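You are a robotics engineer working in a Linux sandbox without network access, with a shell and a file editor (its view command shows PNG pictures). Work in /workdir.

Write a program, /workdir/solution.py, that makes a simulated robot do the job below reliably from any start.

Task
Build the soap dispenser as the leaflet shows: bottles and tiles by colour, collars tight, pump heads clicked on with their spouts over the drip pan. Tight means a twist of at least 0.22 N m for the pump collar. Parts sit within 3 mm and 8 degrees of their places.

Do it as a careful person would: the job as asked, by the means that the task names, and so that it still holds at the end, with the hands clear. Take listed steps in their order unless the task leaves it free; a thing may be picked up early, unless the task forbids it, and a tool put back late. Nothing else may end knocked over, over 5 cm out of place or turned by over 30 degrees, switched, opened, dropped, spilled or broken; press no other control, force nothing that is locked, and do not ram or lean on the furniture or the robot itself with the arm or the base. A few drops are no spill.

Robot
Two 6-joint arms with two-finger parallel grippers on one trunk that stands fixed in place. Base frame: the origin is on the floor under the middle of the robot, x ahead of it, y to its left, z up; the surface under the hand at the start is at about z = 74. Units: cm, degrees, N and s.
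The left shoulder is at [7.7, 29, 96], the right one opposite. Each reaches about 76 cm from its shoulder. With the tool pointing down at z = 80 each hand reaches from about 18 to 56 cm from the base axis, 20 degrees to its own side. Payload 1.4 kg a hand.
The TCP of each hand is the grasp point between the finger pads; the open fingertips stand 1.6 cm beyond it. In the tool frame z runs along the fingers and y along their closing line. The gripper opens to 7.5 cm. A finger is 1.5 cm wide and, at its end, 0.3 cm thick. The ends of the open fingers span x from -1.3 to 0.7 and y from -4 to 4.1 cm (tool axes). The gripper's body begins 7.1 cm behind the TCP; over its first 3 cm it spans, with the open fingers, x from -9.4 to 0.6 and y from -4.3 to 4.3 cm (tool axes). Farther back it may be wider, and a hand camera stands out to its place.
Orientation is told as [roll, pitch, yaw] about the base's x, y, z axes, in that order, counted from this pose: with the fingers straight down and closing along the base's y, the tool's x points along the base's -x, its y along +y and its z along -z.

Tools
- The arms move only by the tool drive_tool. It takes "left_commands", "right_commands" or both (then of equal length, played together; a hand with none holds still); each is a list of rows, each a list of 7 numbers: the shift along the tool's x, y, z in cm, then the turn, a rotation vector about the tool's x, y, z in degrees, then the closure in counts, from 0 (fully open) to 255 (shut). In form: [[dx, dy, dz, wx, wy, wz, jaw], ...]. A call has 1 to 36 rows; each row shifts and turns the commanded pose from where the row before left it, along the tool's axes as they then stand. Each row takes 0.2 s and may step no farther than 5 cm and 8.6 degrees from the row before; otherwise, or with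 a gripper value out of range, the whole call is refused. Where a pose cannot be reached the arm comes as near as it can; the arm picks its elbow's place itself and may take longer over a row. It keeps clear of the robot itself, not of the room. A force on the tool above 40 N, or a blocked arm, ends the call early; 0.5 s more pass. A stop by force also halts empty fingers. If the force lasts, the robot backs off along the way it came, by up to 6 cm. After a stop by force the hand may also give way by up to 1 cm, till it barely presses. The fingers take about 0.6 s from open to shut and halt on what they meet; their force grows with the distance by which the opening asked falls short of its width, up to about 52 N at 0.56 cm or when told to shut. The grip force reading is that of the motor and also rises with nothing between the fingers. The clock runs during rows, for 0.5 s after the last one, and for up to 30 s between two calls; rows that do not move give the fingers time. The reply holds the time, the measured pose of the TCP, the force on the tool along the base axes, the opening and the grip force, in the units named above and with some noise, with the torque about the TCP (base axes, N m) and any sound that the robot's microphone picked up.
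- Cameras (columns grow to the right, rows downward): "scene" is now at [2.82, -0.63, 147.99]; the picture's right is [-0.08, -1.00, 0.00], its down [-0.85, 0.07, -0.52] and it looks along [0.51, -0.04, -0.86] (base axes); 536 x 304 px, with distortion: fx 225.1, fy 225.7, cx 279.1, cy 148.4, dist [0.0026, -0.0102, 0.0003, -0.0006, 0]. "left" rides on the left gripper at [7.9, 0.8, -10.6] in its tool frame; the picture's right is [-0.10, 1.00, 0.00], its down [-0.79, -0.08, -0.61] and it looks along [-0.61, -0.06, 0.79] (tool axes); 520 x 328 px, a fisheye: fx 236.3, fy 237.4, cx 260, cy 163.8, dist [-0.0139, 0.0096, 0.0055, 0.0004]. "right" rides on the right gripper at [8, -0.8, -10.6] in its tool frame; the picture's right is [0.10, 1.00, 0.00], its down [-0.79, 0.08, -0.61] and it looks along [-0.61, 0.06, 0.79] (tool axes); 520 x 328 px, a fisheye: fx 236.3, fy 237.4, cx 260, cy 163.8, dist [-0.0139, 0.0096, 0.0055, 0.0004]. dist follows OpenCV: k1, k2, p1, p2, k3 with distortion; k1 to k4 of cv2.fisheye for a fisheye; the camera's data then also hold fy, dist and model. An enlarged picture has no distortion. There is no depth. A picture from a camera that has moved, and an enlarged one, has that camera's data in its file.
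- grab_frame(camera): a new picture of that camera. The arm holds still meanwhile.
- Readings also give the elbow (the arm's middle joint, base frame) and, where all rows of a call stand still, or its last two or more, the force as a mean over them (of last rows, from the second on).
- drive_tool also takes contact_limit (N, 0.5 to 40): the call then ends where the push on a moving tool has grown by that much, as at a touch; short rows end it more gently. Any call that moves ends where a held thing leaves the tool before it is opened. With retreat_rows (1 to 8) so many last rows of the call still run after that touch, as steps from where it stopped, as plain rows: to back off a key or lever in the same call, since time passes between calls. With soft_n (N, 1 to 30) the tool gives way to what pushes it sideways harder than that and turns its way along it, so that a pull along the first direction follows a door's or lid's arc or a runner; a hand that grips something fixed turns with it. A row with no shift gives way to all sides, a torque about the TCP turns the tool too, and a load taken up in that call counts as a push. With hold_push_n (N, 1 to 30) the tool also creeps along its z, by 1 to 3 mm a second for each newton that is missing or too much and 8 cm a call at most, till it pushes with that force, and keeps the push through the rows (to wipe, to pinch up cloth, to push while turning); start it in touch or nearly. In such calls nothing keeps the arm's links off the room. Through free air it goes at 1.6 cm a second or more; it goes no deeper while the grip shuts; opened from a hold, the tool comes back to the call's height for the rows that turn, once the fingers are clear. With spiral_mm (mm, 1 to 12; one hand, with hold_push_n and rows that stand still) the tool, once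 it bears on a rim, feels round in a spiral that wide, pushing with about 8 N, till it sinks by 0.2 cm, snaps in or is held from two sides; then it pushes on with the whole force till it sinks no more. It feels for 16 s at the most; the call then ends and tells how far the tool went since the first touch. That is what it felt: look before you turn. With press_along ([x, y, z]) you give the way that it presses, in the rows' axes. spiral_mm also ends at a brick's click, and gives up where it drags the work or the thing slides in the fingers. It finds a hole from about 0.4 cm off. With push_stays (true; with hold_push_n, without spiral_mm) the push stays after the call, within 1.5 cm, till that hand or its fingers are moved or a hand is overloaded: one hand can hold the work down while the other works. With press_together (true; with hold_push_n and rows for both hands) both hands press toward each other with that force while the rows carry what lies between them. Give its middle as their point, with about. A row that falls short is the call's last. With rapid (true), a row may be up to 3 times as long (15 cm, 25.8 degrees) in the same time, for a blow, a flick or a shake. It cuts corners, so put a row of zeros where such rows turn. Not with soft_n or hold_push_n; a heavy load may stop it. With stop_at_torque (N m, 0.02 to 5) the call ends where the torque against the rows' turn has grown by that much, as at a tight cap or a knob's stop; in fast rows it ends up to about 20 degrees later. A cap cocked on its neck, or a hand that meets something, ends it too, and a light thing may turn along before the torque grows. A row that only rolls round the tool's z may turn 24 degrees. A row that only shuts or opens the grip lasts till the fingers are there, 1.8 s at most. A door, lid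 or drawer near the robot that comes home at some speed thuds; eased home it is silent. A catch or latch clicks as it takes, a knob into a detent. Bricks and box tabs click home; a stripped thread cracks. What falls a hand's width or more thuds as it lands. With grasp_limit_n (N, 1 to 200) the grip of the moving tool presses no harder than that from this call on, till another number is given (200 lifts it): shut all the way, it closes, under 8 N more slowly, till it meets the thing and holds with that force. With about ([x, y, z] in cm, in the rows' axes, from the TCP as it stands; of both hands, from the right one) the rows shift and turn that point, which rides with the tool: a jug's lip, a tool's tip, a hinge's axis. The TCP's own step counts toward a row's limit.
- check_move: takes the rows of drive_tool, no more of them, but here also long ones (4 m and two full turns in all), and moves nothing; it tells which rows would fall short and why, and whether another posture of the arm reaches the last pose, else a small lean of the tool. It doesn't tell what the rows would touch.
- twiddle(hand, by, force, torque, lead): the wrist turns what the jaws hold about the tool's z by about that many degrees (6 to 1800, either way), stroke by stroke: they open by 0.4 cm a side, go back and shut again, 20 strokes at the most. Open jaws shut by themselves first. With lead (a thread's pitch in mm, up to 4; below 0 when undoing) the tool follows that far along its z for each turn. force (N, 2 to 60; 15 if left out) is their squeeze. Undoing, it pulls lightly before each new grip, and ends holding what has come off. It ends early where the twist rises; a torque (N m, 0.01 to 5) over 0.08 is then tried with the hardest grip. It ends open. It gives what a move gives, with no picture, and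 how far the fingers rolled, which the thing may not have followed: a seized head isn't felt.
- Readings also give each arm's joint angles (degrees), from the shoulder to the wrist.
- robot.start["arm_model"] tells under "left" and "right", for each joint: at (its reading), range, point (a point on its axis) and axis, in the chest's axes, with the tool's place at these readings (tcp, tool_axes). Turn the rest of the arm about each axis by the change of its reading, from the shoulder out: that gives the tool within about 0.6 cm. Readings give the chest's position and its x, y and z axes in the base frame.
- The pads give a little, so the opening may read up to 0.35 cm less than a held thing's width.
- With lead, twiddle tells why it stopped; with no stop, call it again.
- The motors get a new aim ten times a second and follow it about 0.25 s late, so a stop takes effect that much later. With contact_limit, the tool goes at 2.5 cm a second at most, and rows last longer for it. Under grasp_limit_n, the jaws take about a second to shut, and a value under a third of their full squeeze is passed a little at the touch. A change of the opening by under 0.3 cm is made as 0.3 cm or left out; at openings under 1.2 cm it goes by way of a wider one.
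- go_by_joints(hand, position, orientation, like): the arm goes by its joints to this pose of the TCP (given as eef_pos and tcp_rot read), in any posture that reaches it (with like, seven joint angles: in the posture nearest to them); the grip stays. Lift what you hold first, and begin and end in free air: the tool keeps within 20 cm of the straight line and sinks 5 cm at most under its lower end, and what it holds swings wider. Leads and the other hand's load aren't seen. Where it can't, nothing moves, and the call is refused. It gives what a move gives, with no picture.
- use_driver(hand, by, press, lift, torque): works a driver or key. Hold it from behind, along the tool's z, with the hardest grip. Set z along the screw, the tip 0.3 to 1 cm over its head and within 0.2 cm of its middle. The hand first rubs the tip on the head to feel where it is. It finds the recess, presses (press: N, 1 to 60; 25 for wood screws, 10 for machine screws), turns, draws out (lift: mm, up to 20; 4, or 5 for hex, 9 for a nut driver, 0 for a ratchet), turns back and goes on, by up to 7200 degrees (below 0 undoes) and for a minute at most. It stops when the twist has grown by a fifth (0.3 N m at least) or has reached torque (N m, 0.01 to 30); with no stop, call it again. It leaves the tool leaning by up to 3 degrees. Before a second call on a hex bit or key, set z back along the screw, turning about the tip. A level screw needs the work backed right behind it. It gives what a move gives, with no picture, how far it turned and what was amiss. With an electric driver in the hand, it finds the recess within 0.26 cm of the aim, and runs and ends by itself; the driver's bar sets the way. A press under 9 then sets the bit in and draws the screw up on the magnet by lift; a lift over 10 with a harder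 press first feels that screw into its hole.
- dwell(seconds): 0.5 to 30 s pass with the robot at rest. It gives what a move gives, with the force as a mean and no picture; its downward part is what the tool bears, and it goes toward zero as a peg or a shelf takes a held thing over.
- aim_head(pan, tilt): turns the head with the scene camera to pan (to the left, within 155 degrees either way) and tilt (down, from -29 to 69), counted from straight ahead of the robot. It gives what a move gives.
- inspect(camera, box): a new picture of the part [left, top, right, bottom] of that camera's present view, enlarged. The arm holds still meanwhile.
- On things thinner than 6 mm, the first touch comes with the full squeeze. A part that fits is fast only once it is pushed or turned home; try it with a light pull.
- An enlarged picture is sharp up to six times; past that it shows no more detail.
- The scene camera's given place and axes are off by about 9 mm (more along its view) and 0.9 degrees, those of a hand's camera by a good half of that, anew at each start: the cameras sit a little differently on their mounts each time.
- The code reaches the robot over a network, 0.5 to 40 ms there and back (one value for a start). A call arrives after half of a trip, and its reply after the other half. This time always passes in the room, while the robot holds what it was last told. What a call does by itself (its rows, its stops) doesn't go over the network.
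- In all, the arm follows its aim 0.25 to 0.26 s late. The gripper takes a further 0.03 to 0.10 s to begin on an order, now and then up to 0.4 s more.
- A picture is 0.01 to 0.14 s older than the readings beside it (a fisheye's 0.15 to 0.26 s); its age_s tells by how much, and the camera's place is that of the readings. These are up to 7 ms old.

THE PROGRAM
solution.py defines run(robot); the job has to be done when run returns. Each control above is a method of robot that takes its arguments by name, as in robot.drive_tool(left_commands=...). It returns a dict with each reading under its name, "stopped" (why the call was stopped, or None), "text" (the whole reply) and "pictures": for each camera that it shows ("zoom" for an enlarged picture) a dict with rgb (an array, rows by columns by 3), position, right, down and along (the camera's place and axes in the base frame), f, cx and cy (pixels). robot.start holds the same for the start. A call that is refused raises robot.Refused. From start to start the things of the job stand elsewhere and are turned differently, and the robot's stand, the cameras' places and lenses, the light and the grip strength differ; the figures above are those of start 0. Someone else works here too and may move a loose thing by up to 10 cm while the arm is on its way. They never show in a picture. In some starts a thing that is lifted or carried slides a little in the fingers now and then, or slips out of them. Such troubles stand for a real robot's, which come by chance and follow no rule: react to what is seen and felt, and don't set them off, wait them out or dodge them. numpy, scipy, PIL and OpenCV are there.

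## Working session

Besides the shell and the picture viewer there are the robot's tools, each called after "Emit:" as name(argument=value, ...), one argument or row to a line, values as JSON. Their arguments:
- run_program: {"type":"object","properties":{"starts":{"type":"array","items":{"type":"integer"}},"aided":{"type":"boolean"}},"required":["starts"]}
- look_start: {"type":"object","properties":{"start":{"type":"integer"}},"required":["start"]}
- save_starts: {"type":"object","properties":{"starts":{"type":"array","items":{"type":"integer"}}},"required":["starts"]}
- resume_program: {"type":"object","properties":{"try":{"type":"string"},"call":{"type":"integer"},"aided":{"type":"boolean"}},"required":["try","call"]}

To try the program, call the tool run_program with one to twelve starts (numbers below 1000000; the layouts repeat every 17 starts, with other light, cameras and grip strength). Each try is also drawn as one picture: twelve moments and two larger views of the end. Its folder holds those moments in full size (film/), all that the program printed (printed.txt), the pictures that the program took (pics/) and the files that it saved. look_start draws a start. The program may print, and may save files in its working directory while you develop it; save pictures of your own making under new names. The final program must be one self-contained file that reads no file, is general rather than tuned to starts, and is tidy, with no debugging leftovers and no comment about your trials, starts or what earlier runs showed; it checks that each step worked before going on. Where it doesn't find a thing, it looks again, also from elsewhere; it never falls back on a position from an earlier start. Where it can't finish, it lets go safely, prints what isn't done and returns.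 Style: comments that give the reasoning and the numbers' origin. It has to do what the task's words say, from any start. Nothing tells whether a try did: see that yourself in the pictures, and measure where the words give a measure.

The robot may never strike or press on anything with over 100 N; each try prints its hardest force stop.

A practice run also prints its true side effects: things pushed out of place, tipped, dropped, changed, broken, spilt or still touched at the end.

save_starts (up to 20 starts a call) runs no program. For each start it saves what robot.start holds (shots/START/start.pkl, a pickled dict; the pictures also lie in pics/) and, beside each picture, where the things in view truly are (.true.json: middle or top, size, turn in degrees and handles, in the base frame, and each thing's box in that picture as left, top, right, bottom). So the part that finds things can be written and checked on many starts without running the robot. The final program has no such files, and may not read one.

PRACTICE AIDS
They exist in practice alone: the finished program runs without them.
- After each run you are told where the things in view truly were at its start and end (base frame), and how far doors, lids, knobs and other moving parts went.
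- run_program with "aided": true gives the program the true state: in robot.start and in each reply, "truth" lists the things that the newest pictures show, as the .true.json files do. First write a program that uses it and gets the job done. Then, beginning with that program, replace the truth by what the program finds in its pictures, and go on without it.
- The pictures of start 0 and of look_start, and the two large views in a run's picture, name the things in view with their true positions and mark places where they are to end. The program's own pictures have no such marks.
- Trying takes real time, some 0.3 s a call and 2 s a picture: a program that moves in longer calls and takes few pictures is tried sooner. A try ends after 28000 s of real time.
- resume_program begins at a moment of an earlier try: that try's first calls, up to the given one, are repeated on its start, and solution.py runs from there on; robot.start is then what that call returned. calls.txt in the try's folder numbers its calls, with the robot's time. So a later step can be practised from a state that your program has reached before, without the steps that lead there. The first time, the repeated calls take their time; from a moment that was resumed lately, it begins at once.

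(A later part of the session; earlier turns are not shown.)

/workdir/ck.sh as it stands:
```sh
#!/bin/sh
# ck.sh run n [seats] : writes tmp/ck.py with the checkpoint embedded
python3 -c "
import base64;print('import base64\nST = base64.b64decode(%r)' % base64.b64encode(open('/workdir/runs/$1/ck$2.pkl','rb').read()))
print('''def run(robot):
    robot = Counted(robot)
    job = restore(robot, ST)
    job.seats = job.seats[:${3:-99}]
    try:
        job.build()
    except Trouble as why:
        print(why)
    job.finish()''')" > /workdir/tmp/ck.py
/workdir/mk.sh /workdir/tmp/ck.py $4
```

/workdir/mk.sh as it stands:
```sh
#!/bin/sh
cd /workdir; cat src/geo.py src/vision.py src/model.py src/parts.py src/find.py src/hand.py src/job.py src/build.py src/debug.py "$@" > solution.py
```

```bash
cd /workdir && cat src/build.py
```

```text
# ----------------------------------------------------------------------------
# The job
# ----------------------------------------------------------------------------

# Heights over the top of a bottle's neck, as felt and seen: the collar's underside where its thread
# begins and when it is home, and the underside of a head that has clicked on.
COLLAR_LOOSE, COLLAR_HOME, HEAD_HOME = -0.8, -1.5, 2.05
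THREAD_PITCH = 0.25
COLLAR_SPREADS = [0.05, 0.05, 0.3, 1, 1, 0.1], [0.2, 0.2, 0.6, 5, 5, 0.1]  # on its bottle, only its height is in doubt
HOOKED = 0.6  # a collar or head that has come this near its seat has caught, and would lift the bottle
# The task asks for 0.22 N m. The joints' friction blurs the reading by about 0.1, and the pads
# slip on the collar at 0.6 and more, without harm to the thread.
TIGHT = 0.38


def height_of(hand, goal):
    """How far the held part is over goal."""
    return offset(hand.pose @ hand.hold, goal)[2]


def sits(part, miss):
    """Whether a part that is seen so far off its seat has gone home. The task allows 3 mm and 8 degrees."""
    # A pan with one end on its fence is 3.8 mm too high there. Sight errs by up to half of that, so
    # a look that comes out the same again and again is believed less.
    if part.kind is PANS and miss[2] + part.keyed * abs(np.radians(miss[3])) > 0.22 + 0.08 * part.refusals:
        return False
    # The yoke is hard to see among the bottles, but it cannot lie low unless it is in its place.
    return (np.linalg.norm(miss[:2]) < (0.5 if part.kind is YOKES else 0.33) and miss[2] < max(0.3, part.kind.caught)
            and np.linalg.norm(miss[3:5]) < 4 and (abs(miss[5]) < 5 or part.kind.turns is ROUND))


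class Seat:
    """The place of a part in the finished dispenser."""

    def __init__(self, kind, colour, T):
        self.kind, self.colour, self.T = kind, colour, T
        self.name = f'{colour} {kind.name}' if colour else kind.name
        self.part, self.done = None, False

    def suits(self, part):
        return part.kind is self.kind and part.colour in (None, self.colour) and not part.built


class Job(Workplace):
    def __init__(self, robot):
        super().__init__(robot)
        self.seats = []
        self.origin = None  # where the held part came from, and how far it goes down into that place

    def prepare(self):
        self.find_kit()
        neck = BASE_TOP + BOTTLE_TOP
        for kind, x, z in ((TILES, SLOT_X, BASE_TOP), (PANS, PAN_X, BASE_TOP), (BOTTLES, 0, BASE_TOP),
                           (YOKES, 0, BASE_TOP + SHOULDER), (INSERTS, 0, neck), (COLLARS, 0, neck + COLLAR_LOOSE),
                           (HEADS, 0, neck + HEAD_HOME)):  # the leaflet's order
            for colour, y in [(None, 0)] if kind in (PANS, YOKES) else zip(self.order, SOCKET_Y):
                self.seats.append(Seat(kind, colour, self.kit @ pose((x, y, z))))
        for hand in self.hands[::-1]:
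            self.take_bearings(hand)
        # What is tall has to be known before the hands go down between the things.
        self.search_by_hand(lambda: all(p.T is not None for p in self.parts if p.kind in (BOTTLES, INSERTS)))

    def build(self):
        for kind in dict.fromkeys(seat.kind for seat in self.seats if not seat.done):
            if kind is BOTTLES:
                self.make_room()
            # A bottle that lies or leans comes last, when there is room round it.
            for seat in sorted((s for s in self.seats if s.kind is kind and not s.done), key=lambda s: any(
                    s.suits(p) and p.colour and (p.T is None or lean_of(p.T) > 8) for p in self.parts)):
                troubles = []
                while not seat.done:
                    checkpoint(self, seat.name)  #DBG
                    try:
                        self.fill(seat)
                    except Trouble as why:
                        print(f'{seat.name}: {why}')
                        note('TROUBLE', seat.name, why)  #DBG
                        self.recover()
                        troubles.append(str(why))
                        if len(troubles) == 12 or troubles.count(str(why)) == 5:
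                            return

    def make_room(self):
        """Moves those small parts into the open that the rising dispenser would shut in."""
        coming = [(s.kind.shapes[s.colour if s.kind is BOTTLES else None], s.T) for s in self.seats
                  if s.kind in (BOTTLES, YOKES, INSERTS, COLLARS)]

        def effort(part, T):
            return min((self.rate_grasps(hand, part, T, self.bodies(part) + coming) + part.kind.reluctance).min()
                       for hand in self.hands)

        for part in self.parts:
            if part.kind in (COLLARS, HEADS) and part.T is not None and effort(part, part.T) > 8:
                plans = [self.plan(part, *place) for place in self.free_places(part, 30) if effort(part, place[0]) < 3]
                note('ROOM', part.name, part.T[:3, 3], effort(part, part.T), [p and round(p.cost) for p in plans])  #DBG
                if any(plans):
                    plan = min(filter(None, plans), key=lambda plan: plan.cost)
                    plan.final = False
                    try:
                        self.pick(part, plan)
                        self.put(plan)
                    except Trouble as why:
                        print(f'{part.name}: {why}')
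                        self.recover()

    def fill(self, seat):
        """Brings a part to the seat and fastens it."""
        for _ in range(5):
            if seat.part is None:
                part, plan = self.choose(seat)
                note('=====', seat.name, plan.hand.name, 'final', plan.final, 'tilts', tilt_of(part.T @ plan.grasp), tilt_of(plan.goal @ plan.grasp), 'cost', plan.cost, plan.goal[:3, 3])  #DBG
                self.pick(part, plan)
                self.put(plan)
                if plan.final:
                    seat.part, part.built = part, True
        if seat.part is None:
            raise Trouble('it was set down again and again on its way')
        if seat.kind is COLLARS:
            self.tighten(seat)
        if seat.kind is HEADS:
            self.straighten(seat)
        seat.done = True

    def choose(self, seat):
        """The part for the seat that is easiest to bring there, and the plan for it."""
        parts = [p for p in self.parts if seat.suits(p)]
        if all(p.T is None for p in parts) or any(p.T is None and p.last is not None for p in parts):
            self.search(lambda: any(p.T is not None for p in parts))
        parts = [p for p in parts if p.T is not None]
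        if not parts:
            self.ghosts.clear()
            raise Trouble('it is nowhere to be seen')
        best = None
        for count in (0, 30, 90, 250):
            for part in parts:
                if part.kind is INSERTS:  # it cannot stand, but it can wait in another bottle
                    stops = [(s.T, INSERTS.entry) for s in self.seats if count and s.kind is INSERTS and s is not seat
                             and not any(p.T is not None and apart(p.T, s.T)[0] < 1 for p in self.parts if p.kind is INSERTS)]
                else:
                    stops = []
                plan = self.plan(part, seat.T, part.kind.entry, stops + self.free_places(part, count))
                if plan and (best is None or plan.cost < best[1].cost):
                    best = part, plan
            if best and (count or best[1].cost < 18):
                return best
        for part in parts:  # seen from afar, it may not lie quite as it seemed
            hand = self.hands[int(part.T[1, 3] < 0)]
            if self.hover(hand, apply(part.T, part.middle), 10, 0):
                self.find_again(hand, part)
        raise Trouble('no hand can take it there')

    def find_again(self, hand, part, close=False):
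        """Measures a loose part that was last seen from afar, or close by. If it is gone, it counts as lost."""
        loose = leeway(self.kit, part.solids, part.T)
        if part.fallen or part.kind is INSERTS or 2 < lean_of(part.T) % 90 < 88:
            loose = max(loose, (0.3, 3, 3) if part.fallen else (0.3, 2, 2))
        spreads = [0.5, 0.5, *loose, 4], [1.2, 1.2, *loose, 12]
        if close:
            spreads = [0.12, 0.12, *np.add(loose, (0.08, 0, 0)) / (1.5, 3, 3), 1.5], [0.5, 0.5, *loose, 5]
        if not self.measure(hand, part, *spreads):
            if part.last is not None:
                self.ghosts.append(part.T)
            part.last, part.T = part.T, None
            raise Trouble(f'the {part.name} is not where it was')

    def recover(self):
        """Empties the hands and gets them clear, so that a step can begin anew, and in another way."""
        hand, T = self.errand
        hand.mishaps.append(T)
        for hand in self.hands:
            part = hand.held
            for seat in self.seats if part and part.kind in (COLLARS, HEADS) else ():
                if seat.kind is part.kind and apart(hand.pose @ hand.hold, seat.T)[0] < HOOKED:
                    seat.part, part.T, hand.held = part, seat.T, None
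            try:
                if hand.held and hand.width > 0.45 * hand.gripped:
                    self.set_down(hand)
            except Trouble as why:
                print(f'{part.name}: {why}')
            if hand.held:
                part.lose(hand.pose @ hand.hold)
                hand.held = None
            if hand.jaw > counts(hand.width):
                hand.set_jaws(hand.width + 1)
            try:
                hand.lift(max(0.0, min(4, TABLE_TOP + 22 - hand.pose[2, 3])))
            except Trouble:
                pass

    def set_down(self, hand):
        """Sets the held part on the open mat, as it now sits in the fingers, or else back where it was."""
        part, grasp = hand.held, inv(hand.hold)
        places = [self.origin, *self.free_places(part, 40)]
        poses = np.array([T for T, _ in places]) @ grasp
        cost = self.rate(hand, poses, hand.gripped + 0.9, 2.3, self.bodies(part))
        cost += np.linalg.norm((poses - hand.pose)[:, :3, 3], axis=1) / 20
        cost[0] = min(cost[0], 100) + 8
        T, entry = places[cost.argmin()]
        self.put(Plan(hand, grasp, hand.gripped + 0.1, T, T, entry, False, 0))

    # -- taking and placing

    def pick(self, part, plan):
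        self.grip(part, plan)
        if not plan.hand.lift(part.draw + 2):
            raise Trouble(f'the {part.name} does not come free')

    def grip(self, part, plan):
        hand = plan.hand
        self.use(hand)
        hand.jaw = counts(plan.width + 1.6)
        self.travel(hand, up(4) @ part.T @ plan.grasp)
        for n in range(5):
            self.find_again(hand, part, close=n > 0)
            miss = apply(hand.pose, PAD) - apply(part.T @ plan.grasp, PAD)
            note('pick miss', miss, apart(hand.pose, part.T @ plan.grasp)[1])  #DBG
            if np.linalg.norm(miss) < 0.15 + 0.1 * n and apart(hand.pose, part.T @ plan.grasp)[1] < 1.5 + n:
                break
            if n and miss[2] > 0.3 and hand.lag > 0.4 and hand.force[2] > 6:
                raise Trouble(f'the fingers meet something beside the {part.name}')
            # The fingers only go down round the part from right above it.
            hand.approach(up(3 * (np.linalg.norm(miss[:2]) > 1)) @ part.T @ plan.grasp)
        else:
            raise Trouble(f'the hand does not settle at the {part.name}')
        if apply(part.T, part.points)[:, 2].max() < ground(self.kit, part.T[:3, 3]) + 1:
            # So flat a thing is only caught by fingertips that touch the ground.
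            for _ in range(5):
                if hand.lag < 0.6 and hand.force[2] < 6:
                    hand.lift(-0.25)
        hold = inv(hand.pose) @ part.T
        hold[1, 3] -= apply(hold, apply(plan.grasp, PAD))[1]  # the fingers centre what they take
        hand.set_jaws(0, grasp_limit_n=part.kind.squeeze)
        if not plan.width - 0.45 < hand.width < plan.width + 0.3:
            raise Trouble(f'the fingers shut to {hand.width} cm on the {part.name}')
        self.origin = part.T, part.draw - 0.5
        self.ghosts.clear()
        hand.held, hand.hold, hand.grip, hand.gripped = part, hold, hold, hand.width

    def check_hold(self, hand, learn=True, margin=0.2):
        """Looks at the held part and what is round it; gives the part's pose in the room.

        One view fixes a small part's turn less well than its pose before the grip did, so that
        pose counts unless the part fits better by margin after a slide between the pads."""
        part = hand.held
        views = self.survey(hand, apply(hand.pose @ hand.hold, part.middle), part.size, learn)
        T = views[0].T @ inv(hand.mount)
        roll = np.r_[0, 0, 0, hand.grip[:3, 2]]  # what is round can also roll between the pads
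        firm, slid = (self.fit(hand, part, views, T @ hand.grip, T @ pose(PAD), spread(s) + np.outer(roll, roll) * a ** 2)
                      for s, a in (([0.07, 0.04, 0.07, 0.4, 0.6, 0.4], 1), ([0.5, 0.06, 0.6, 1, 8, 1], 6)))
        # The edges of its fence can suit the pale pan better than its own do.
        if slid.support > 0.5 and slid.score > firm.score + margin and not (part.kind is PANS and firm.support > 0.7):
            note('SLID', slid.delta)  #DBG
            hand.grip = hand.hold = inv(T) @ slid.motion @ T @ hand.grip
        elif firm.support > 0.42:
            hand.hold = inv(T) @ firm.motion @ T @ hand.grip
        part.T = T @ hand.hold
        return part.T

    def align(self, hand, goal, within, margin):
        """Brings the held part to goal by sight, unless it comes to bear on something."""
        for n in range(4):
            hand.approach(goal @ inv(hand.hold))
            miss = offset(self.check_hold(hand, margin=margin), goal)
            note('align', miss)  #DBG
            reach = np.linalg.norm(miss[:2]) + 0.5 * abs(np.radians(miss[5])) * hand.held.keyed
            if reach < within + 0.03 * n and np.abs(miss[3:5]).max() < 1 + 0.3 * n or hand.force[2] > 10:
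                break

    def put(self, plan):
        """Sets the held part into its place, lets go and sees that it sits."""
        hand, goal = plan.hand, plan.held_at
        part = hand.held
        self.travel(hand, up(plan.entry + 2) @ goal @ inv(hand.hold))
        self.check_hold(hand)
        if apart(inv(hand.hold), plan.grasp)[1] > 6 and np.isinf(self.rate(
                hand, np.array([goal @ inv(hand.hold)]), hand.width, 0, self.bodies(part))[0]) and plan.final:
            raise Trouble('it has turned too far between the fingers')
        hand.heard = ''
        for attempt in range(4):
            self.align(hand, up(plan.entry + 0.4) @ goal, 0.08 if plan.fitted else 0.3, (0.2, 0.04)[attempt % 2])
            told(self, hand, goal)  #DBG
            if self.push_home(plan) or attempt == 3 and not plan.final:
                break
            note('BLOCKED', attempt)  #DBG
            told(self, hand, goal)  #DBG
            hand.lift(max(1.0, plan.entry + 1 - height_of(hand, goal)))
        else:
            raise Trouble('it does not go in')
        self.release(hand, plan.width)
        part.T = goal = plan.goal
        if part.kind in (COLLARS, HEADS) and plan.final:  # these are looked at as they are fastened
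            return
        if part.kind is PANS:  # only its long side tells how high each end is
            self.hover(hand, goal[:3, 3], 14, 0)
        miss = self.examine(hand, part, [0.1, 0.1, 0.15, 1, 1, 1.5], [0.5, 0.5, 0.7, 6, 6, 8],
                            lambda miss: sits(part, miss) or not plan.final)
        if miss is None:
            part.lose(goal)
            raise Trouble('it is not to be seen where it was put')
        if plan.final:
            if not sits(part, miss):
                part.refusals += 1
                raise Trouble('it does not sit right')
            part.T = goal

    def examine(self, hand, part, near, far, good):
        """How far the part is off its supposed pose, or None if it is not to be seen. One view is
        unsure along its line of sight, so a miss that is not good gets a second look from elsewhere."""
        supposed, seen = part.T, []
        part.built = False  # it is no landmark while it is in doubt
        for again in (False, True):
            part.T, yaw = supposed, yaw_of(hand.pose @ pose(R=DOWN))
            if again and not self.hover(hand, apply(supposed, (0, 0, part.top)), 8, yaw - math.copysign(40, yaw)):
                break
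            if self.measure(hand, part, near, far):
                seen.append(part.T)
                note('RESULT', part.name, offset(part.T, supposed))  #DBG
                if good(offset(part.T, supposed)):
                    break
        told(self, hand, supposed)  #DBG
        part.T = between(seen[0], seen[-1], 0.5) if seen else supposed
        return offset(part.T, supposed) if seen else None

    def push_home(self, plan):
        """Takes the held part down into its place, and tells whether it went in."""
        hand, goal, kind = plan.hand, plan.held_at, plan.hand.held.kind
        caught = kind.caught if plan.fitted else 0.8
        self.lower(hand, goal, caught)
        if kind is HEADS and plan.final:
            return height_of(hand, goal) < kind.entry + 0.3 and self.click(hand, goal)
        if kind is PANS and plan.final:
            self.rub_in(hand, goal)
        return height_of(hand, goal) < max(caught, HOOKED * (kind is COLLARS))

    def lower(self, hand, goal, caught):
        """Lowers the held part until it bears on something, more gently once it is less than caught over goal.

        The push shows in the force reading, which friction blurs by 2.5 N, and in how far the soft
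        arm trails its command. Some 7 N slide a part down a lead-in; short steps keep it under 15."""
        top = height_of(hand, goal)
        for _ in range(40):
            height = height_of(hand, goal)
            left = height - hand.lag + 0.5
            if left < 0.05 or max(hand.force[2], 9 * hand.lag) > (7 if height > caught else 4.5):
                break
            hand.lift(-min(left, 1.0 if 2.3 < height < top - 0.7 else 0.45), 0.5, still=1)
        note('felt', offset(hand.pose @ hand.hold, goal))  #DBG

    def rub_in(self, hand, goal):
        """The pan's end mirrors what is round it, which can mislead the eye by its rim's 3 mm. Rubbed
        lengthwise under a light push, it drops inside its fence. The soft arm takes up 1 cm of each stroke."""
        T = hand.poses(hand.aimed)
        for shift in (1.8, -1.8, 0):
            hand.move(pose(shift * goal[:3, 1]) @ T, 0.25)

    def click(self, hand, goal):
        """Presses the held head down its stem, and tells whether it snapped on. That takes 25 N at the most."""
        T, lead = hand.poses(hand.aimed), np.zeros(3)
        while 'snap' not in hand.heard and hand.force[2] < 30 and lead[2] > -3.5:
            # Under the push the soft arm swerves, which would cock the head if it were not steered back.
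            lead -= [*0.6 * offset(hand.pose @ hand.hold, goal)[:2], 0.3]
            hand.move(pose(lead) @ T, 0.4, still=2)
            note('click', hand.force[2], offset(hand.pose @ hand.hold, goal), hand.heard)  #DBG
        told(self, hand, goal)  #DBG
        # The arm is eased again: pulling would lift the bottle, and pushing would make it jump.
        hand.move(up(lead[2] + max(0.0, hand.lag - 0.2)) @ T, 0.4, still=2)
        note('eased', hand.force[2], offset(hand.pose @ hand.hold, goal))  #DBG
        return 'snap' in hand.heard or height_of(hand, goal) < 0.3

    def release(self, hand, width):
        hand.held = None
        hand.set_jaws(width + 0.8)
        hand.lift(4)

    def straighten(self, seat):
        """Sees that the head's spout points over the pan, and turns it there if it does not."""
        part = seat.part
        hand = min(self.hands, key=lambda hand: apart(hand.pose, seat.T)[0])
        for turns_left in (2, 1, 0):
            part.T = seat.T
            miss = self.examine(hand, part, [0.06, 0.06, 0.1, 1.2, 1.2, 8], [0.1, 0.1, 0.3, 2, 2, 15],
                                lambda miss: abs(miss[5]) < 5)
            if miss is None or abs(miss[5]) < 5:  # unseen, it still is where it was felt and heard to go on
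                part.T, part.built = seat.T, True
                return
            part.T = seat.T @ spin(miss[5])
            plan = turns_left and self.plan(part, seat.T, 0)
            if not plan:
                raise Trouble('its spout does not point over the pan')
            hand = plan.hand
            self.grip(part, plan)
            hand.turn(hand.poses(hand.aimed), -offset(part.T, seat.T)[5], still=3, stop_at_torque=0.3)
            self.release(hand, plan.width)

    # -- the collars

    def strokes(self, seat):
        """The hand, its pose on the collar and the yaws from there through which it can best turn it."""
        best, yaws = None, np.arange(-130, 131, 10)
        for hand, tilt in itertools.product(self.hands, (0, 10, 20, 28, 35, 42, 48, 54)):
            grip = seat.T[:3, 3] + (0, 0, 1.45 + COLLAR_HOME - COLLAR_LOOSE)
            poses = np.array([tool(grip, yaw, tilt) @ pose(-PAD) for yaw in yaws])
            costs = self.rate(hand, poses, 4.3, 4, self.bodies(seat.part))
            for first, steps in itertools.product(range(len(yaws)), range(3, 13)):
                if first + steps < len(yaws):
                    cost = costs[first:first + steps + 1].max() + 60 / steps + (apart(hand.pose, poses[first])[0] > 15)
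                    if np.isfinite(cost) and (best is None or cost < best[0]):
                        best = cost, hand, poses[first + steps // 2], -10 * (steps // 2), 10 * (steps - steps // 2)
        if best is None:
            raise Trouble('no hand can turn it')
        note('STROKES', best[0], best[1].name, tilt_of(best[2]), yaw_of(best[2] @ pose(R=DOWN)), best[3:])  #DBG
        return best[1:]

    def tighten(self, seat):
        """Screws the collar down clockwise, stroke by stroke, until it is tight."""
        part = seat.part
        hand, T, end, start = self.strokes(seat)
        self.use(hand)
        hand.jaw = counts(4.2)
        self.travel(hand, up(4) @ T)
        if self.examine(hand, part, *COLLAR_SPREADS, lambda miss: True) is None:
            seat.part = None
            part.lose(seat.T)
            raise Trouble('the collar is not on its bottle')
        # How far it stands above its home; the hand goes down with it.
        above = np.clip(part.T[2, 3] - seat.T[2, 3] + COLLAR_LOOSE - COLLAR_HOME, 0, COLLAR_LOOSE - COLLAR_HOME)
        if apart(hand.pose, up(4) @ T)[0] > 1.5:
            self.travel(hand, up(4) @ T)
        hand.approach(up(above) @ T)
        for angle in (end, start):  # a look at either end teaches the arm's errors along the stroke
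            hand.turn(T, angle, -above, still=2)
            self.survey(hand, apply(part.T, part.middle), part.size)
        turned, friction, tight = 0, [], False
        while not tight and turned < 2200:
            hand.turn(T, start, -above, still=0)
            hand.set_jaws(0, grasp_limit_n=200 if above < 0.2 else 35)
            if not 2.9 < hand.width < 3.6:
                raise Trouble(f'the fingers shut to {hand.width} cm on the collar')
            # 2.5 mm of lead press the thread together with 3 or 4 N, and keep the bottle down.
            whole = hand.turn(T, end, 0.25 - above, still=2, stop_at_torque=0.15)
            angle = yaw_of(hand.pose @ inv(T))
            turned += start - angle
            above = max(0.0, above - THREAD_PITCH * (start - angle) / 360)
            if whole:
                friction.append(hand.torque[2])
            elif angle - end > 22:
                tight = self.pull_tight(hand, T, angle, np.median(friction or [0.05]))
            note('stroke', turned, above, whole, hand.torque, tight)  #DBG
            hand.set_jaws(4.2)
        hand.lift(4)
        part.T = home = up(COLLAR_HOME - COLLAR_LOOSE) @ seat.T
        miss = self.examine(hand, part, *COLLAR_SPREADS, lambda miss: miss[2] < 0.3)
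        note('TURNED', turned, tight)  #DBG
        if not tight or miss is not None and miss[2] > 0.35:
            raise Trouble('the collar does not come tight')
        part.T, part.built = home, True

    def pull_tight(self, hand, T, angle, friction):
        """Turns on in small steps, each of which adds about 0.1 N m once the collar is home."""
        hand.set_jaws(0, grasp_limit_n=200)
        sink, most = (T - hand.poses(hand.aimed))[2, 3] + 0.1, 0
        for _ in range(8):
            angle -= 2.5
            hand.turn(T, angle, sink, still=3)
            most = max(most, hand.torque[2] - friction)
            if most > TIGHT:
                break
        hand.turn(T, angle + 2.5, sink, still=2)  # unwinds the arm, so that it does not spring when the fingers open
        return most > TIGHT - 0.06

    def finish(self):
        """Gets the hands clear and says what is left."""
        try:
            self.park(*self.hands)
        except Trouble as why:
            print(why)
        left = [seat.name for seat in self.seats if not seat.done]
        print('The dispenser is built.' if self.seats and not left else 'Not done: ' + (', '.join(left) or 'everything'))


def run(robot):
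    robot = Counted(robot)  #DBG
    job = Job(robot)
    try:
        job.prepare()
        job.build()
    except Trouble as why:
        print(why)
    job.finish()
```

```bash
cd /workdir && cat src/debug.py && cat src/parts.py && ls runs/036_start113/ck* | tail -8 && cat tmp/ov.sh tmp/sec.sh
```

```text
import pickle, time
np.set_printoptions(precision=2, suppress=True, linewidth=250)
_N = [0]; _T = [0.0]; _CALLS = [0]
def note(*a, fit=None):
    tag = ''
    if fit is not None and getattr(fit, 'seen', None) and hasattr(fit, 'found') and len(fit.found) == sum(len(e['uv']) for _, e in fit.seen):
        _N[0] += 1; tag = f'[f{_N[0]:03d}]'; ims = []; n0 = 0
        for v, e in fit.seen:
            im = np.zeros((max(x.rgb.shape[0] for x, _ in fit.seen), v.rgb.shape[1], 3), np.uint8); im[:v.rgb.shape[0]] = v.rgb
            for i, u in enumerate(e['uv']):
                cv2.circle(im, tuple(np.rint(u * 16).astype(int)), 12, (0, 255, 0) if fit.found[n0 + i] else (255, 0, 0), -1, cv2.LINE_AA, 4)
            n0 += len(e['uv']); ims.append(im)
        pickle.dump(fit.args, open(f'f{_N[0]:03d}.pkl', 'wb'))
        cv2.imwrite(f'f{_N[0]:03d}.jpg', np.hstack(ims)[..., ::-1], [1, 88])
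    print(f'{_T[0]:.0f}', *[round(float(x), 2) if isinstance(x, (float, np.floating)) else x for x in a], tag, file=open('say.txt', 'a'))
def trace(h, T, n, options):
    r = h.reply; _T[0] = r['time_s']
    extra = [k for k in r if not k.startswith(('left', 'right', 'chest', 'head')) and k not in ('text', 'pictures', 'stopped', 'time_s', 'truth')]
    note('   >', h.name[0], n, h.pose[:3, 3], 'lag', h.reading[:3, 3] - T[:3, 3], rotvec(h.reading[:3, :3] @ T[:3, :3].T), 'F', h.force, 'M', np.array(r[h.name + '_moment']), 'w', h.width, r[h.name + '_grasp_force'], options or '', r['stopped'] or '', *[(k, r[k]) for k in extra])
class Counted:
    def __init__(s, robot): s._r = robot; s.start = robot.start; s.Refused = robot.Refused
    def __getattr__(s, k):
        f = getattr(s._r, k)
        def g(**kw):
            _CALLS[0] += 1
            return f(**kw)
        return g
import io, types
def _named():
    out = {}
    for k, v in list(globals().items()):
        if isinstance(v, type) and v.__module__ == Job.__module__ or isinstance(v, Kind): out[id(v)] = k
        if isinstance(v, Kind):
            for i, r in enumerate(v.rests + v.tumbles): out[id(r.stand)] = f'({k}.rests + {k}.tumbles)[{i}].stand'
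    out.update(_REG)
    return out
def checkpoint(job, tag):
    names = _named()
    class P(pickle.Pickler):
        def persistent_id(s, o):
            return 'robot' if o is job.robot else 'None' if isinstance(o, Fit) else names.get(id(o))
    for h in job.hands: h.reply = {k: v for k, v in h.reply.items() if k != 'pictures'}
    P(open(f'ck{_CALLS[0]}.pkl', 'wb')).dump((job, _CALLS[0], _N[0])); note('CHECKPOINT', _CALLS[0], tag, 'cpu', time.process_time())
def restore(robot, data):
    class U(pickle.Unpickler):
        def persistent_load(s, k): return robot if k == 'robot' else eval(k)
    job, _CALLS[0], _N[0] = U(io.BytesIO(data)).load()
    for k, v in dict(ghosts=[], origin=None).items(): job.__dict__.setdefault(k, v)
    for p in job.parts: p.__dict__.setdefault('turns', (0, 180) if p.kind is TILES and p.last is not None else p.kind.turns)
    for p in job.parts: p.__dict__.setdefault('refusals', 0); p.top = Part(p.kind, p.colour).top
    return job
def told(job, hand, goal):
    if 'truth' in job.robot.start:
        r = job.robot.grab_frame(camera=hand.name)
        near = sorted(r.get('truth', []), key=lambda t: np.linalg.norm(np.array(t['centre']) - goal[:3, 3]))
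        word = hand.held.kind.name if hand.held else ''
        note('TRUTH', [(t['name'], t['centre'], t['yaw'], t['tilt']) for t in near if word.split(' ')[-1] in t['name']][:2])

def _registry():
    out = {}
    for k, v in list(globals().items()):
        if k.isupper() and k[0] != '_':
            for kk, vv in ([(k, v)] + [(f'{k}[{a!r}]', b) for a, b in (v.items() if isinstance(v, dict) else enumerate(v) if isinstance(v, list) else ())]):
                if isinstance(vv, list) and vv and isinstance(vv[0], Solid): out[id(vv)] = kk
    out[id(TILES.rests[0].stand)] = 'TILES.rests[0].stand'
    return out
_REG = _registry(); _vi = View.__init__; _fi = Fit.__init__
def _v(s, picture, T=None):
    _vi(s, picture, T); s.meta = {k: v for k, v in picture.items() if k != 'rgb'}; s.call = _CALLS[0]
def _f(s, views, bodies, others, pivot, prior, **kw):
    enc = lambda B: [(_REG[id(a)], T) for a, T in B if id(a) in _REG]
    s.args = dict(views=[(v.call, v.meta, v.T.copy()) for v in views], bodies=enc(bodies), others=enc(others), pivot=pivot, prior=prior, kw=kw)
    _fi(s, views, bodies, others, pivot, prior, **kw)
View.__init__ = _v; Fit.__init__ = _f



# ----------------------------------------------------------------------------
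# The parts: how each may lie, how it is gripped and how it goes in
# ----------------------------------------------------------------------------

class Rest:
    """A way to lie on level ground: turned by turn, with the point at that height over the ground.
    Within half of period either way it looks different from each side. stand is what holds it up."""

    def __init__(self, period, turn=(0, 0, 0), point=(0, 0, 0), height=0.0, stand=(), leaning=False):
        self.pose = up(height) @ pose(R=rot(turn)) @ pose(-np.array(point, float))
        self.period, self.stand, self.leaning = period, list(stand), leaning

    def yaws(self, step):
        return np.arange(0, max(self.period, 1), step) - self.period / 2


class Kind:
    """shapes: solids by colour. rests: how it lies as laid out; tumbles: how else, after a fall.
    grips: (point, tool's yaws, width, reluctance) in the part's frame. turns: the yaws in which it
    may be built in. entry: how far it goes down into its seat; caught: the height over its seat under
    which it is past every rim. squeeze: the grip in N. spare: its solids that the shutting fingers
    must not brush. leans: by how much it may be tipped back as it goes in, to lengthen the arm's reach."""
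    TILTS = (-135, -120, -105, -90, -75, -60, -50, -40, -30, -15, 0, 10, 20, 28, 35, 42, 48, 54, 60, 75, 90, 105, 120, 135)

    def __init__(self, name, shapes, rests, tumbles, grips, turns, entry, caught, squeeze=30, spare=(), leans=(0,)):
        self.name, self.shapes, self.rests, self.tumbles = name, shapes, rests, tumbles
        self.turns, self.leans, self.entry, self.caught, self.squeeze = turns, leans, entry, caught, squeeze
        grasps = [(tool(point, yaw, tilt) @ pose(-PAD), width, cost)
                  for point, yaws, width, cost in grips for yaw in yaws for tilt in self.TILTS]
        if spare:
            grasps = [(T, width, cost) for T, width, cost in grasps
                      if clearance(apply(T, finger_skin(width))[None], [(spare, np.eye(4))])[0] > 0.2]
        self.grasps, self.widths, self.reluctance = map(np.array, zip(*grasps))


ROUND, SQUARE = tuple(range(0, 360, 15)), (0, 90, 180, 270)
# The fingertips end about 1 cm under a grip point, which sets the grip points' least heights. Long
# parts are best taken on the camera's side of their middle, so that it sees their near end.
TILES = Kind('tile', TILE, [Rest(180, stand=TILE_STAND)], [Rest(180), Rest(180, (0, 90, 0), (0, 0, 1.5), 0.25)],
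             [((0, 0, 2.45), (0, 180), 4.4, 0), ((0, 0, 2.45), (90, 270), 0.5, 6),
              *(((x, 0, 2.4), (0, 180), 4.4, 15 + 10 * abs(x)) for x in (-0.9, -0.7, 0.7, 0.9))], (0,), 0.8, 0.35)
PANS = Kind('drip pan', {None: PAN}, [Rest(180)], [],
            [((0, -side * y, z), (side * 90,), 3.2, cost) for side in (1, -1)
             for y, z, cost in ((2.5, 1.6, 0), (0, 1.6, 2), (5, 1.6, 2), (-3, 1.6, 5), (1, 1.9, 10))], (0, 180), 0.4, 0.2)
BOTTLES = Kind('bottle', BOTTLE, [Rest(90), Rest(360, (0, 90, 0), (0, 0, 5), 2.29),
                                  *(Rest(360, turn, leaning=True) for turn in ((15, 0, 0), (11, 11, 0)))], [],
               [((0, 0, 9.5), ROUND, 2.5, 0), ((0, 0, 6.2), SQUARE, 4.6, 3), ((0, 0, 4.6), SQUARE, 4.6, 4)], SQUARE, 1.4, 0.4)
YOKES = Kind('yoke', {None: YOKE}, [Rest(180, height=0.9, stand=YOKE_STAND)], [Rest(180)],
             [((0, -side * y, 1.15), (side * 90,), 4.2, cost) for y, cost in ((3.3, 0), (0, 1), (6.6, 2))
              for side in (1, -1)], (0, 180), BOTTLE_TOP - SHOULDER, 0.55, squeeze=45, leans=(0, 5))
INSERTS = Kind('pump insert', {None: INSERT}, [], [Rest(360, (0, 84.3, 0), (0, 0, -3.4), 0.83)],
               [((0, 0, 1.5), ROUND, 1.2, 0)], ROUND, 9.85, 0.5)
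COLLARS = Kind('collar', {None: COLLAR}, [Rest(0)], [Rest(360, (0, 90, 0), (0, 0, 1), 1.65), Rest(0, (0, 180, 0), height=2)],
               [((0, 0, z), ROUND, 3.3, cost) for z, cost in ((1.45, 0), (0.9, 6), (2, 8))], ROUND, 3.8, 0.35)
HEADS = Kind('pump head', {None: HEAD}, [Rest(360)],
             [Rest(360, (0, 180, 0), height=1.85), *(Rest(360, (side * 90, 0, 0), (0, 0, 0.9), 1.15) for side in (1, -1))],
             [((0, 0, z), (yaw, yaw + 180), 2.3, (yaw / 50) ** 2 + cost) for yaw in range(-40, 41, 10)
              for z, cost in ((1.35, 0), (0.8, 6), (1.95, 8))], (0,), 1.0, 0.75, squeeze=45, spare=HEAD[1:])


class Part:
    def __init__(self, kind, colour=None, T=None):
        self.kind, self.colour, self.solids = kind, colour, kind.shapes[colour]
        self.name = f'{colour} {kind.name}' if colour else kind.name
        self.T = T  # None while it has not been found
        self.last = None  # the pose in which it was lost
        self.built = self.fallen = False
        self.refusals = 0  # how often it was put in and then seen not to sit
        self.turns = kind.turns
        corners = np.vstack([s.box for s in self.solids])
        self.middle, self.top = (corners.min(0) + corners.max(0)) / 2, corners[:, 2].max()
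        self.size = max(4.5, 1.1 * np.linalg.norm(corners - self.middle, axis=1).max())
        self.keyed = 0 if kind in (INSERTS, COLLARS, HEADS) else corners[:, 1].max()  # the lever of a wrong yaw
        self.points = np.vstack([s.points[::6] for s in self.solids])

    def lose(self, T):
        """Notes that it has fallen from T, and may now lie in any way."""
        self.last, self.T, self.fallen = T, None, True

    @property
    def body(self):
        return self.solids, self.T

    @property
    def draw(self):
        """How far it has to be lifted to come free."""
        return self.kind.entry + 0.5 if self.kind is INSERTS and lean_of(self.T) < 30 else 1.5
runs/036_start113/ck661.pkl
runs/036_start113/ck692.pkl
runs/036_start113/ck787.pkl
runs/036_start113/ck790.pkl
runs/036_start113/ck801.pkl
runs/036_start113/ck804.pkl
runs/036_start113/ck814.pkl
runs/036_start113/ck89.pkl
#!/bin/sh
grep -E "=====|RESULT|TROUBLE|BLOCKED|SLID|STROKES|ROOM|CHECKP" /workdir/runs/$1/say.txt | sed "s/ \+/ /g; s/CHECKPOINT/CK/; s/cpu.*//; s/final //; s/tilts //" | cut -c1-${2:-130}
#!/bin/sh
# sec.sh run t0 t1 [exclude regex] [width]
awk -v a=$2 -v b=$3 '$1>=a && $1<=b' /workdir/runs/$1/say.txt | grep -vE "${4:-guess|   >|travel|place_head}" | sed "s/ \+/ /g; s/\[ /[/g; s/ \]/]/g; s/('stops so far', '[^']*')//" | cut -c1-${5:-170}
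```

```bash
cd /workdir && cat src/hand.py
```

```text
# ----------------------------------------------------------------------------
# One arm with its gripper and camera
# ----------------------------------------------------------------------------

class Trouble(Exception):
    """A step did not go as meant."""


class Slipped(Trouble):
    """A part has left the fingers."""


# The readings miss the hand's true pose by up to a centimetre and several degrees. A Kalman filter
# learns the causes from what the hand's camera sees. Its state, six numbers each: the joints' zero
# errors, their sag under the arm's weight, half their play, a rest that changes from place to place
# (all in degrees), and the pose of the arm's foot in the frame in which the kit was first seen.
ZERO, SAG, PLAY, REST, FOOT = (slice(6 * k, 6 * k + 6) for k in range(5))
USUAL_ERRORS = np.r_[np.zeros(6), 0, -0.3, -0.3, -1.1, -2.6, 0, 0.2, 0.12, 0.12, 0.12, 0.22, 0.38, np.zeros(12)]
REST_SPREAD = np.array([0.17, 0.17, 0.22, 0.35, 0.35, 0.4])
ERROR_SPREAD = np.r_[0.8, 0.8, 1.2, 2.2, 2.5, 3.2, 0.01, 1, 1, 0.6, 1.3, 0.01,
                     0.1, 0.08, 0.08, 0.08, 0.12, 0.2, REST_SPREAD, 1.1, 1.2, 0.4, 0.2, 0.2, 0.8]
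FULL_OPENING = 7.5


def counts(opening):
    return int(round(255 * (1 - min(opening / FULL_OPENING, 1))))


class Hand:
    def __init__(self, robot, name):
        start = robot.start
        self.robot, self.name, self.side = robot, name, 1 if name == 'left' else -1
        self.chain = Chain(start['arm_model'][name],
                           pose(start['chest position'], np.array(start['chest axes']).T))
        self.errors, self.cov = USUAL_ERRORS.copy(), spread(ERROR_SPREAD)
        self.motors = np.array(start[name + '_joint angles'], float)[Chain.JOINTS]
        self.slack = np.zeros(6)  # where each joint stands in its play, from -1 to 1
        self.jaw, self.heard = 0, ''
        self.mishaps = []  # poses in which something went wrong; later plans shun them
        # While it holds a part: that part, its pose in the tool's frame as gripped and as last
        # seen, and the opening that it was gripped at.
        self.held = self.grip = self.hold = self.gripped = None
        self.take(start)
        self.aim, self.lead = self.motors, self.slack  # the same two, as last commanded
        self.mount = inv(self.reading) @ View(start['pictures'][name]).T

    # -- where the hand is

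    def take(self, reply, by_way_of=()):
        """Takes in the readings after a move that went through the given motor angles."""
        self.reply = reply
        self.reading = pose(reply[self.name + '_eef_pos'], rpy(*reply[self.name + '_tcp_rot']) @ DOWN)
        self.width = reply[self.name + '_width']
        self.force = np.array(reply.get(self.name + '_mean force', reply[self.name + '_contact_force']))
        self.torque = np.array(reply[self.name + '_moment'])
        self.heard += str(reply.get('heard', ''))
        before = self.motors
        now = self.chain.ik(self.reading, np.array(reply[self.name + '_joint angles'], float)[Chain.JOINTS])[0]
        for q in (*by_way_of, now):
            self.slack = np.clip(self.slack + (q - self.motors) / self.play, -1, 1)
            self.motors = q
        # The rest fades over some 25 degrees of joint travel; a little of it is new at each move.
        fade = np.ones(len(self.errors))
        fade[REST] = math.exp(-0.015 - np.linalg.norm(now - before) / 25)
        self.errors *= fade
        self.cov = self.cov * np.outer(fade, fade) + np.diag((1 - fade ** 2) * ERROR_SPREAD ** 2)

    @property
    def play(self):
        return np.maximum(self.errors[PLAY], 0.02)

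    def levers(self, q):
        """The leverage of the hand's weight on each joint, as a share of the most it can be."""
        T, points, axes = self.chain.frames(q)
        weight = (T @ [-4.4, 0, -12, 1])[..., None, :3]
        weight = weight + np.array([0.5, 0.5, 0.5, 0, 0, 0])[:, None] * (points[..., 3:4, :] - weight)
        return np.cross(axes, weight - points)[..., 2] / [30, 30, 25, 10, 10, 5]

    def bias(self, q):
        return self.errors[ZERO] + self.errors[REST] + self.errors[SAG] * self.levers(q)

    @property
    def joints(self):
        """The joints' true angles."""
        return self.motors + self.bias(self.motors) - self.play * self.slack

    @property
    def aimed(self):
        """The joints' true angles if they followed their command exactly."""
        return self.aim + self.bias(self.aim) - self.play * self.lead

    def poses(self, joints):
        return twist(self.errors[FOOT]) @ self.chain.fk(joints)

    @property
    def pose(self):
        return self.poses(self.joints)

    @property
    def lag(self):
        """How much higher the tool is than it was told to be."""
        return (self.pose - self.poses(self.aimed))[2, 3]

    def solve(self, T, near=None):
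        """Joint angles for true poses, and how much room they leave (below 0: out of reach).

        Room is the least distance from a joint's stop. The robot refuses to fold the elbow past 146
        degrees. At 14 it is straight and could flip over, so it counts as stopped at 25, which costs
        2 mm of reach; there, a centimetre of spare reach counts as 10 degrees."""
        low, high = self.chain.range.T + self.errors[ZERO] + [[1.5], [-1.5]]
        low[2] = 25 + self.errors[ZERO][2]
        q, miss = self.chain.ik(inv(twist(self.errors[FOOT])) @ T, near, (low, high))
        motors = q - self.bias(q)
        room = np.minimum(motors - self.chain.range[:, 0], self.chain.range[:, 1] - motors)
        room[..., 2] = np.minimum(148 - motors[..., 2], 0.02 * (motors[..., 2] - 14) ** 2)
        return q, np.where(miss < 0.02, room.min(-1).clip(0), -miss)

    def points(self, width):
        """Points all over the hand at that opening (tool frame), to keep off other things."""
        return np.vstack([finger_skin(width), BODY_SKIN, apply(self.mount, CAMERA.points)])

    def plate_gap(self, q):
        """How far the hand keeps from the robot's own plate, both truly and as the robot reckons it."""
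        points = np.vstack([finger_skin(6)[::8], PALM[0].points[::8], WRIST[2].points, apply(self.mount, CAMERA.points)])
        T = self.chain.fk(np.array([q, q - self.bias(q)]))
        return PLATE[0].distance(points @ T[..., :3, :3].swapaxes(-1, -2) + T[..., None, :3, 3]).min((0, -1))

    def wrist_gap(self, q, bodies):
        """How far the wrist's two motors and the forearm's end keep from the bodies. They fit into balls of 4 cm radius."""
        _, points, axes = self.chain.frames(q)
        elbow, inner, outer = points[:, 2], points[:, 3], points[:, 4] - 2.5 * axes[:, 4]
        middles = np.stack([0.8 * inner + 0.2 * elbow, inner, (inner + outer) / 2, outer], 1)
        return clearance(apply(twist(self.errors[FOOT]), middles), bodies, 6.5) - 4

    def bodies(self, T):
        """The gripper as bodies, for the tool at T."""
        return [(finger, T @ pose((0, side * self.width / 2, 0))) for side, finger in zip((1, -1), FINGERS)
                ] + [(PALM, T)]

    # -- moving

    def drive(self, path, still=1, trim=0.0, **options):
        """Drives through the true joint angles of path, a row each, then stands for some rows.

        Each joint is led across its play where it turns round. The robot makes up for most of
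        its last miss by itself; trim is a further share of it (of 5 mm and 0.8 degrees at the most),
        for moves in free air."""
        for first in range(0, max(len(path), 1), 30):
            stretch = path[first:first + 30]
            joints, slack, motors = self.aimed, self.lead, []
            share = trim / max(1, *np.divide(apart(self.reading, self.chain.fk(self.aim)), (0.5, 0.8)))
            origin = self.aim + share * (self.motors - self.aim) * (len(stretch) > 0)
            for q in stretch:
                moves = np.abs(q - joints) > np.where((q - joints) * slack > 0, 0, 0.04)
                joints, slack = np.where(moves, q, joints), np.where(moves, np.sign(q - joints), slack)
                motors.append(joints - self.bias(joints - self.errors[ZERO]) + self.play * slack)
            stations = self.chain.fk(np.array([origin, *motors]))
            steps = [*untwist(inv(stations[:-1]) @ stations[1:])]
            steps += [np.zeros(6)] * (still if first + 30 >= len(path) else 0)
            try:
                reply = self.robot.drive_tool(**{self.name + '_commands': [
                    [*map(float, step), self.jaw] for step in steps]}, **options)
            except self.robot.Refused as why:
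                raise Trouble(f'a move was refused ({why})')
            whole = not reply['stopped'] and not any('as far as the arm can' in key for key in reply)
            self.take(reply, motors[:-1] if whole else ())
            self.aim, self.lead = ([origin, *motors][-1], slack) if whole else (self.motors, self.slack)
            trace(self, stations[-1], len(steps), options)  #DBG
            if self.held and self.width < 0.45 * self.gripped:
                raise Slipped(f'the {self.held.name} slipped out of the fingers')
            if not whole:
                return False
        return True

    def glide(self, path, trim):
        """Drives along a path that should be free. Friction alone leaves the tool less than a centimetre too high."""
        whole = self.drive(path, still=2, trim=trim)
        if whole and apart(self.pose, self.poses(self.aimed))[0] > 1 and np.linalg.norm(self.force) < 5:
            # So far off with nothing pushing: the robot has taken up its command anew from where it stood.
            self.aim, self.lead = self.motors, self.slack
            whole = self.move(self.poses(path[-1]), 1.0, still=2)
        if not whole or self.lag > 1.2:
            raise Trouble('something holds the arm up')

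    def line(self, T, pace=2.5):
        """Joint angles along the straight way to T, about pace cm or twice as many degrees apart."""
        start = self.poses(self.aimed)
        distance, angle = apart(start, T)
        count = max(1, math.ceil(max(distance, angle / 2) / pace))
        path, room = self.solve(np.array([between(start, T, k / count) for k in range(1, count + 1)]),
                                np.tile(self.joints, (count, 1)))
        if room.min() < -1:
            raise Trouble('a pose is out of reach')
        return path

    def move(self, T, pace=2.5, **options):
        return self.drive(self.line(T, pace), **options)

    def lift(self, height, pace=1.0, still=2, **options):
        """Moves straight up (or down) from where the hand is aimed."""
        return self.move(up(height) @ self.poses(self.aimed), pace, still=still, **options)

    def turn(self, T, angle, sink=0.0, **options):
        """Turns about the upright through the tool's pads at T by angle, and ends sink lower than T."""
        axis = pose(apply(T, PAD))
        start = self.poses(self.aimed)
        first, drop = yaw_of(start @ inv(T)), (T - start)[2, 3]
        first += 360 * round((angle - first) / 360)
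        shares = np.linspace(0, 1, int(abs(angle - first) / 7) + 2)[1:]
        poses = [up(-drop - min(4 * share, 1) * (sink - drop)) @ axis @ spin(first + share * (angle - first)) @ inv(axis) @ T
                 for share in shares]
        path = [self.joints]
        for goal in poses:
            path.append(self.solve(goal, path[-1])[0])
        return self.drive(path[1:], **options)

    def approach(self, T):
        """Comes down to T from 1.2 cm above with a run-up in every joint, so that friction and
        play always stand the same way, and as they will on the way farther down."""
        path = self.line(up(1.2) @ T)
        down = self.solve(np.array([up(h) @ T for h in (1.2, 0.7, 0.3, 0)]), np.tile(path[-1], (4, 1)))[0]
        travel = down[0] - down[-1]
        run_up = np.maximum([0.6, 0.6, 0.6, 0.8, 1.0, 1.5] - np.abs(travel), 0) * np.where(travel > -0.02, 1, -1)
        trim = 0.45 if apart(self.pose, T)[0] < 1 else 0.15  # at the same place, half of a miss would come again
        self.glide([*path[:-1], *(down + np.outer([1, 0.5, 0.15, 0], run_up))], trim)

    def set_jaws(self, opening, **options):
        self.jaw = counts(opening)
        self.drive([], still=2, **options)

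    # -- looking

    def look(self, at=None, size=0.0):
        """A picture, and an enlarged one of the ball of that size round the point at."""
        T = self.pose @ self.mount
        views = [View(self.robot.grab_frame(camera=self.name)['pictures'][self.name], T)]
        if at is not None:
            middle = views[0].project(at)
            half = np.clip(views[0].focal[0] * size / np.linalg.norm(at - T[:3, 3]), 45, 130)
            low = np.clip(middle - half, 0, views[0].size - 2 * half)
            box = [*map(float, low), *map(float, low + 2 * half)]
            views.append(View(self.robot.inspect(camera=self.name, box=box)['pictures']['zoom'], T))
        return views

    def calibrate(self):
        """Finds where the camera sits on the hand from the fingers' outlines at two openings."""
        views, bodies = [], []
        for opening in (2.0, 6.0):
            self.set_jaws(opening)
            self.drive([], still=2)
            views.append(self.look(apply(self.pose, (0, 0, -1)), 4.4)[1])
            bodies.append(self.bodies(np.eye(4)))
        # The task gives the camera's error as some 5 mm and half a degree.
        cov = spread([0.5, 0.5, 0.5, 0.35, 0.35, 0.35])
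        for view, fingers in [*zip(views, bodies)]:
            view.T = self.mount
            fit = Fit([view], fingers, [], self.mount, cov)
            note('calibrate', self.name, fit.delta, fit.support, fit=fit)  #DBG
            if fit.support > 0.5:
                self.mount, cov = inv(fit.motion) @ self.mount, fit.cov + spread([0.01] * 6)

    def effects(self):
        """How each of the errors shifts and turns the tool (base axes)."""
        T, J = self.chain.jacobian(self.joints)
        return np.hstack([J, J * self.levers(self.motors), -J * self.slack, J, lever(T[:3, 3])])

    def doubt(self, point):
        """The covariance of the hand's pose, as a motion about that point."""
        H = lever(point - self.pose[:3, 3]) @ self.effects()
        return H @ self.cov @ H.T

    def locate(self, views, known, others, learn=True):
        """Finds the tool's true pose from the known bodies in the views, and sets the views right.

        Under a load the arm gives in ways that say nothing of its errors: then learn is False."""
        T, H = self.pose, self.effects()
        for more in (0 if learn else 2, 12):  # a second try allows for a larger error
            cov = self.cov.copy()
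            cov[REST, REST] += more * spread(REST_SPREAD)
            prior = H @ cov @ H.T + spread([0.01] * 3 + [0.04] * 3)
            fit = self.sight = Fit(views, known, others, pose(T[:3, 3]), prior)
            note('locate', self.name, -fit.delta, 'sd', np.sqrt(np.diag(prior))[:3], np.sqrt(np.diag(fit.cov))[:3], round(fit.support, 2), fit.count, fit=fit)  #DBG
            if fit.support > 0.6:
                break
        if fit.support < 0.45 or fit.count < 25:
            return None
        T = inv(fit.motion) @ T
        if learn:
            gain = cov @ H.T @ inv(prior)
            self.errors -= gain @ fit.delta
            self.cov = cov - gain @ (prior - fit.cov) @ gain.T
            self.errors[FOOT] = untwist(T @ inv(self.chain.fk(self.joints)))  # what the linear step left
        for view in views:
            view.T = T @ self.mount
        return T
```

```bash
cd /workdir && ./ck.sh 036_start113 661 && python3 -c "import ast;ast.parse(open('solution.py').read());print('ok')"
```

```text
ok
```

Emit:
resume_program(
  try="036_start113",
  call=661,
  aided=true,
)

```text
start 113: the program ran to its end; ended at 1179 s after 132 calls; force stops 0; side effects: none; picture: runs/037_start113/film.png
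truly, at the start (base frame, cm): green refill bottle middle [43.3, 18.1, 80.2], turned 11.0 degrees; green name tile middle [32.5, 7.4, 76.4], turned -90.0 degrees; pump insert middle [45.5, -30.5, 82.1], turned -90.0 degrees; pink refill bottle middle [44.0, 7.4, 80.2], turned -90.0 degrees; pink name tile middle [32.5, 23.0, 76.4], turned -90.0 degrees; pump insert middle [45.5, -36.0, 82.1], turned -90.0 degrees; orange refill bottle middle [39.4, 28.8, 80.2], turned 155.0 degrees; orange name tile middle [32.5, 15.2, 76.4], turned -90.0 degrees; pump insert middle [45.5, -41.5, 82.1], turned -90.0 degrees; black yoke middle [28.0, -10.0, 76.2], turned -90.0 degrees; steel drip pan middle [22.6, 16.5, 75.6], turned -134.0 degrees; pump collar middle [36.0, -29.0, 75.9], turned -90.0 degrees; pump head middle [23.4, -30.5, 75.8], turned 76.0 degrees; pump collar middle [37.5, -34.7, 75.9], turned -2.0 degrees; pump head middle [18.6, -40.8, 75.8], turned -92.0 degrees; pump collar middle [36.3, -47.2, 75.9], turned -27.0 degrees
truly, at the end (base frame, cm): green refill bottle middle [42.6, -3.5, 81.8], turned 90.0 degrees; green name tile middle [38.7, -3.4, 78.0], turned -90.0 degrees; pump insert middle [42.5, -10.0, 83.7], turned -45.0 degrees; pink refill bottle middle [42.5, -10.0, 81.8], turned -91.0 degrees; pink name tile middle [38.7, -10.0, 78.0], turned -90.0 degrees; pump insert middle [42.5, -16.5, 83.7], turned -64.0 degrees; orange refill bottle middle [42.5, -16.6, 81.8], turned -1.0 degrees; orange name tile middle [38.7, -16.6, 78.0], turned -91.0 degrees; pump insert middle [42.6, -3.5, 83.7], turned -2.0 degrees; black yoke middle [42.6, -10.1, 84.9], turned -90.0 degrees; steel drip pan middle [35.5, -10.1, 77.2], turned -90.0 degrees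; pump collar middle [42.5, -10.0, 86.6], turned -72.0 degrees; pump head middle [40.5, -3.5, 90.1], turned -91.0 degrees; pump collar middle [42.5, -16.6, 86.6], turned -75.0 degrees; pump head middle [40.4, -10.0, 90.1], turned -90.0 degrees; pump collar middle [42.6, -3.5, 86.6], turned -68.0 degrees
The dispenser is built.
```

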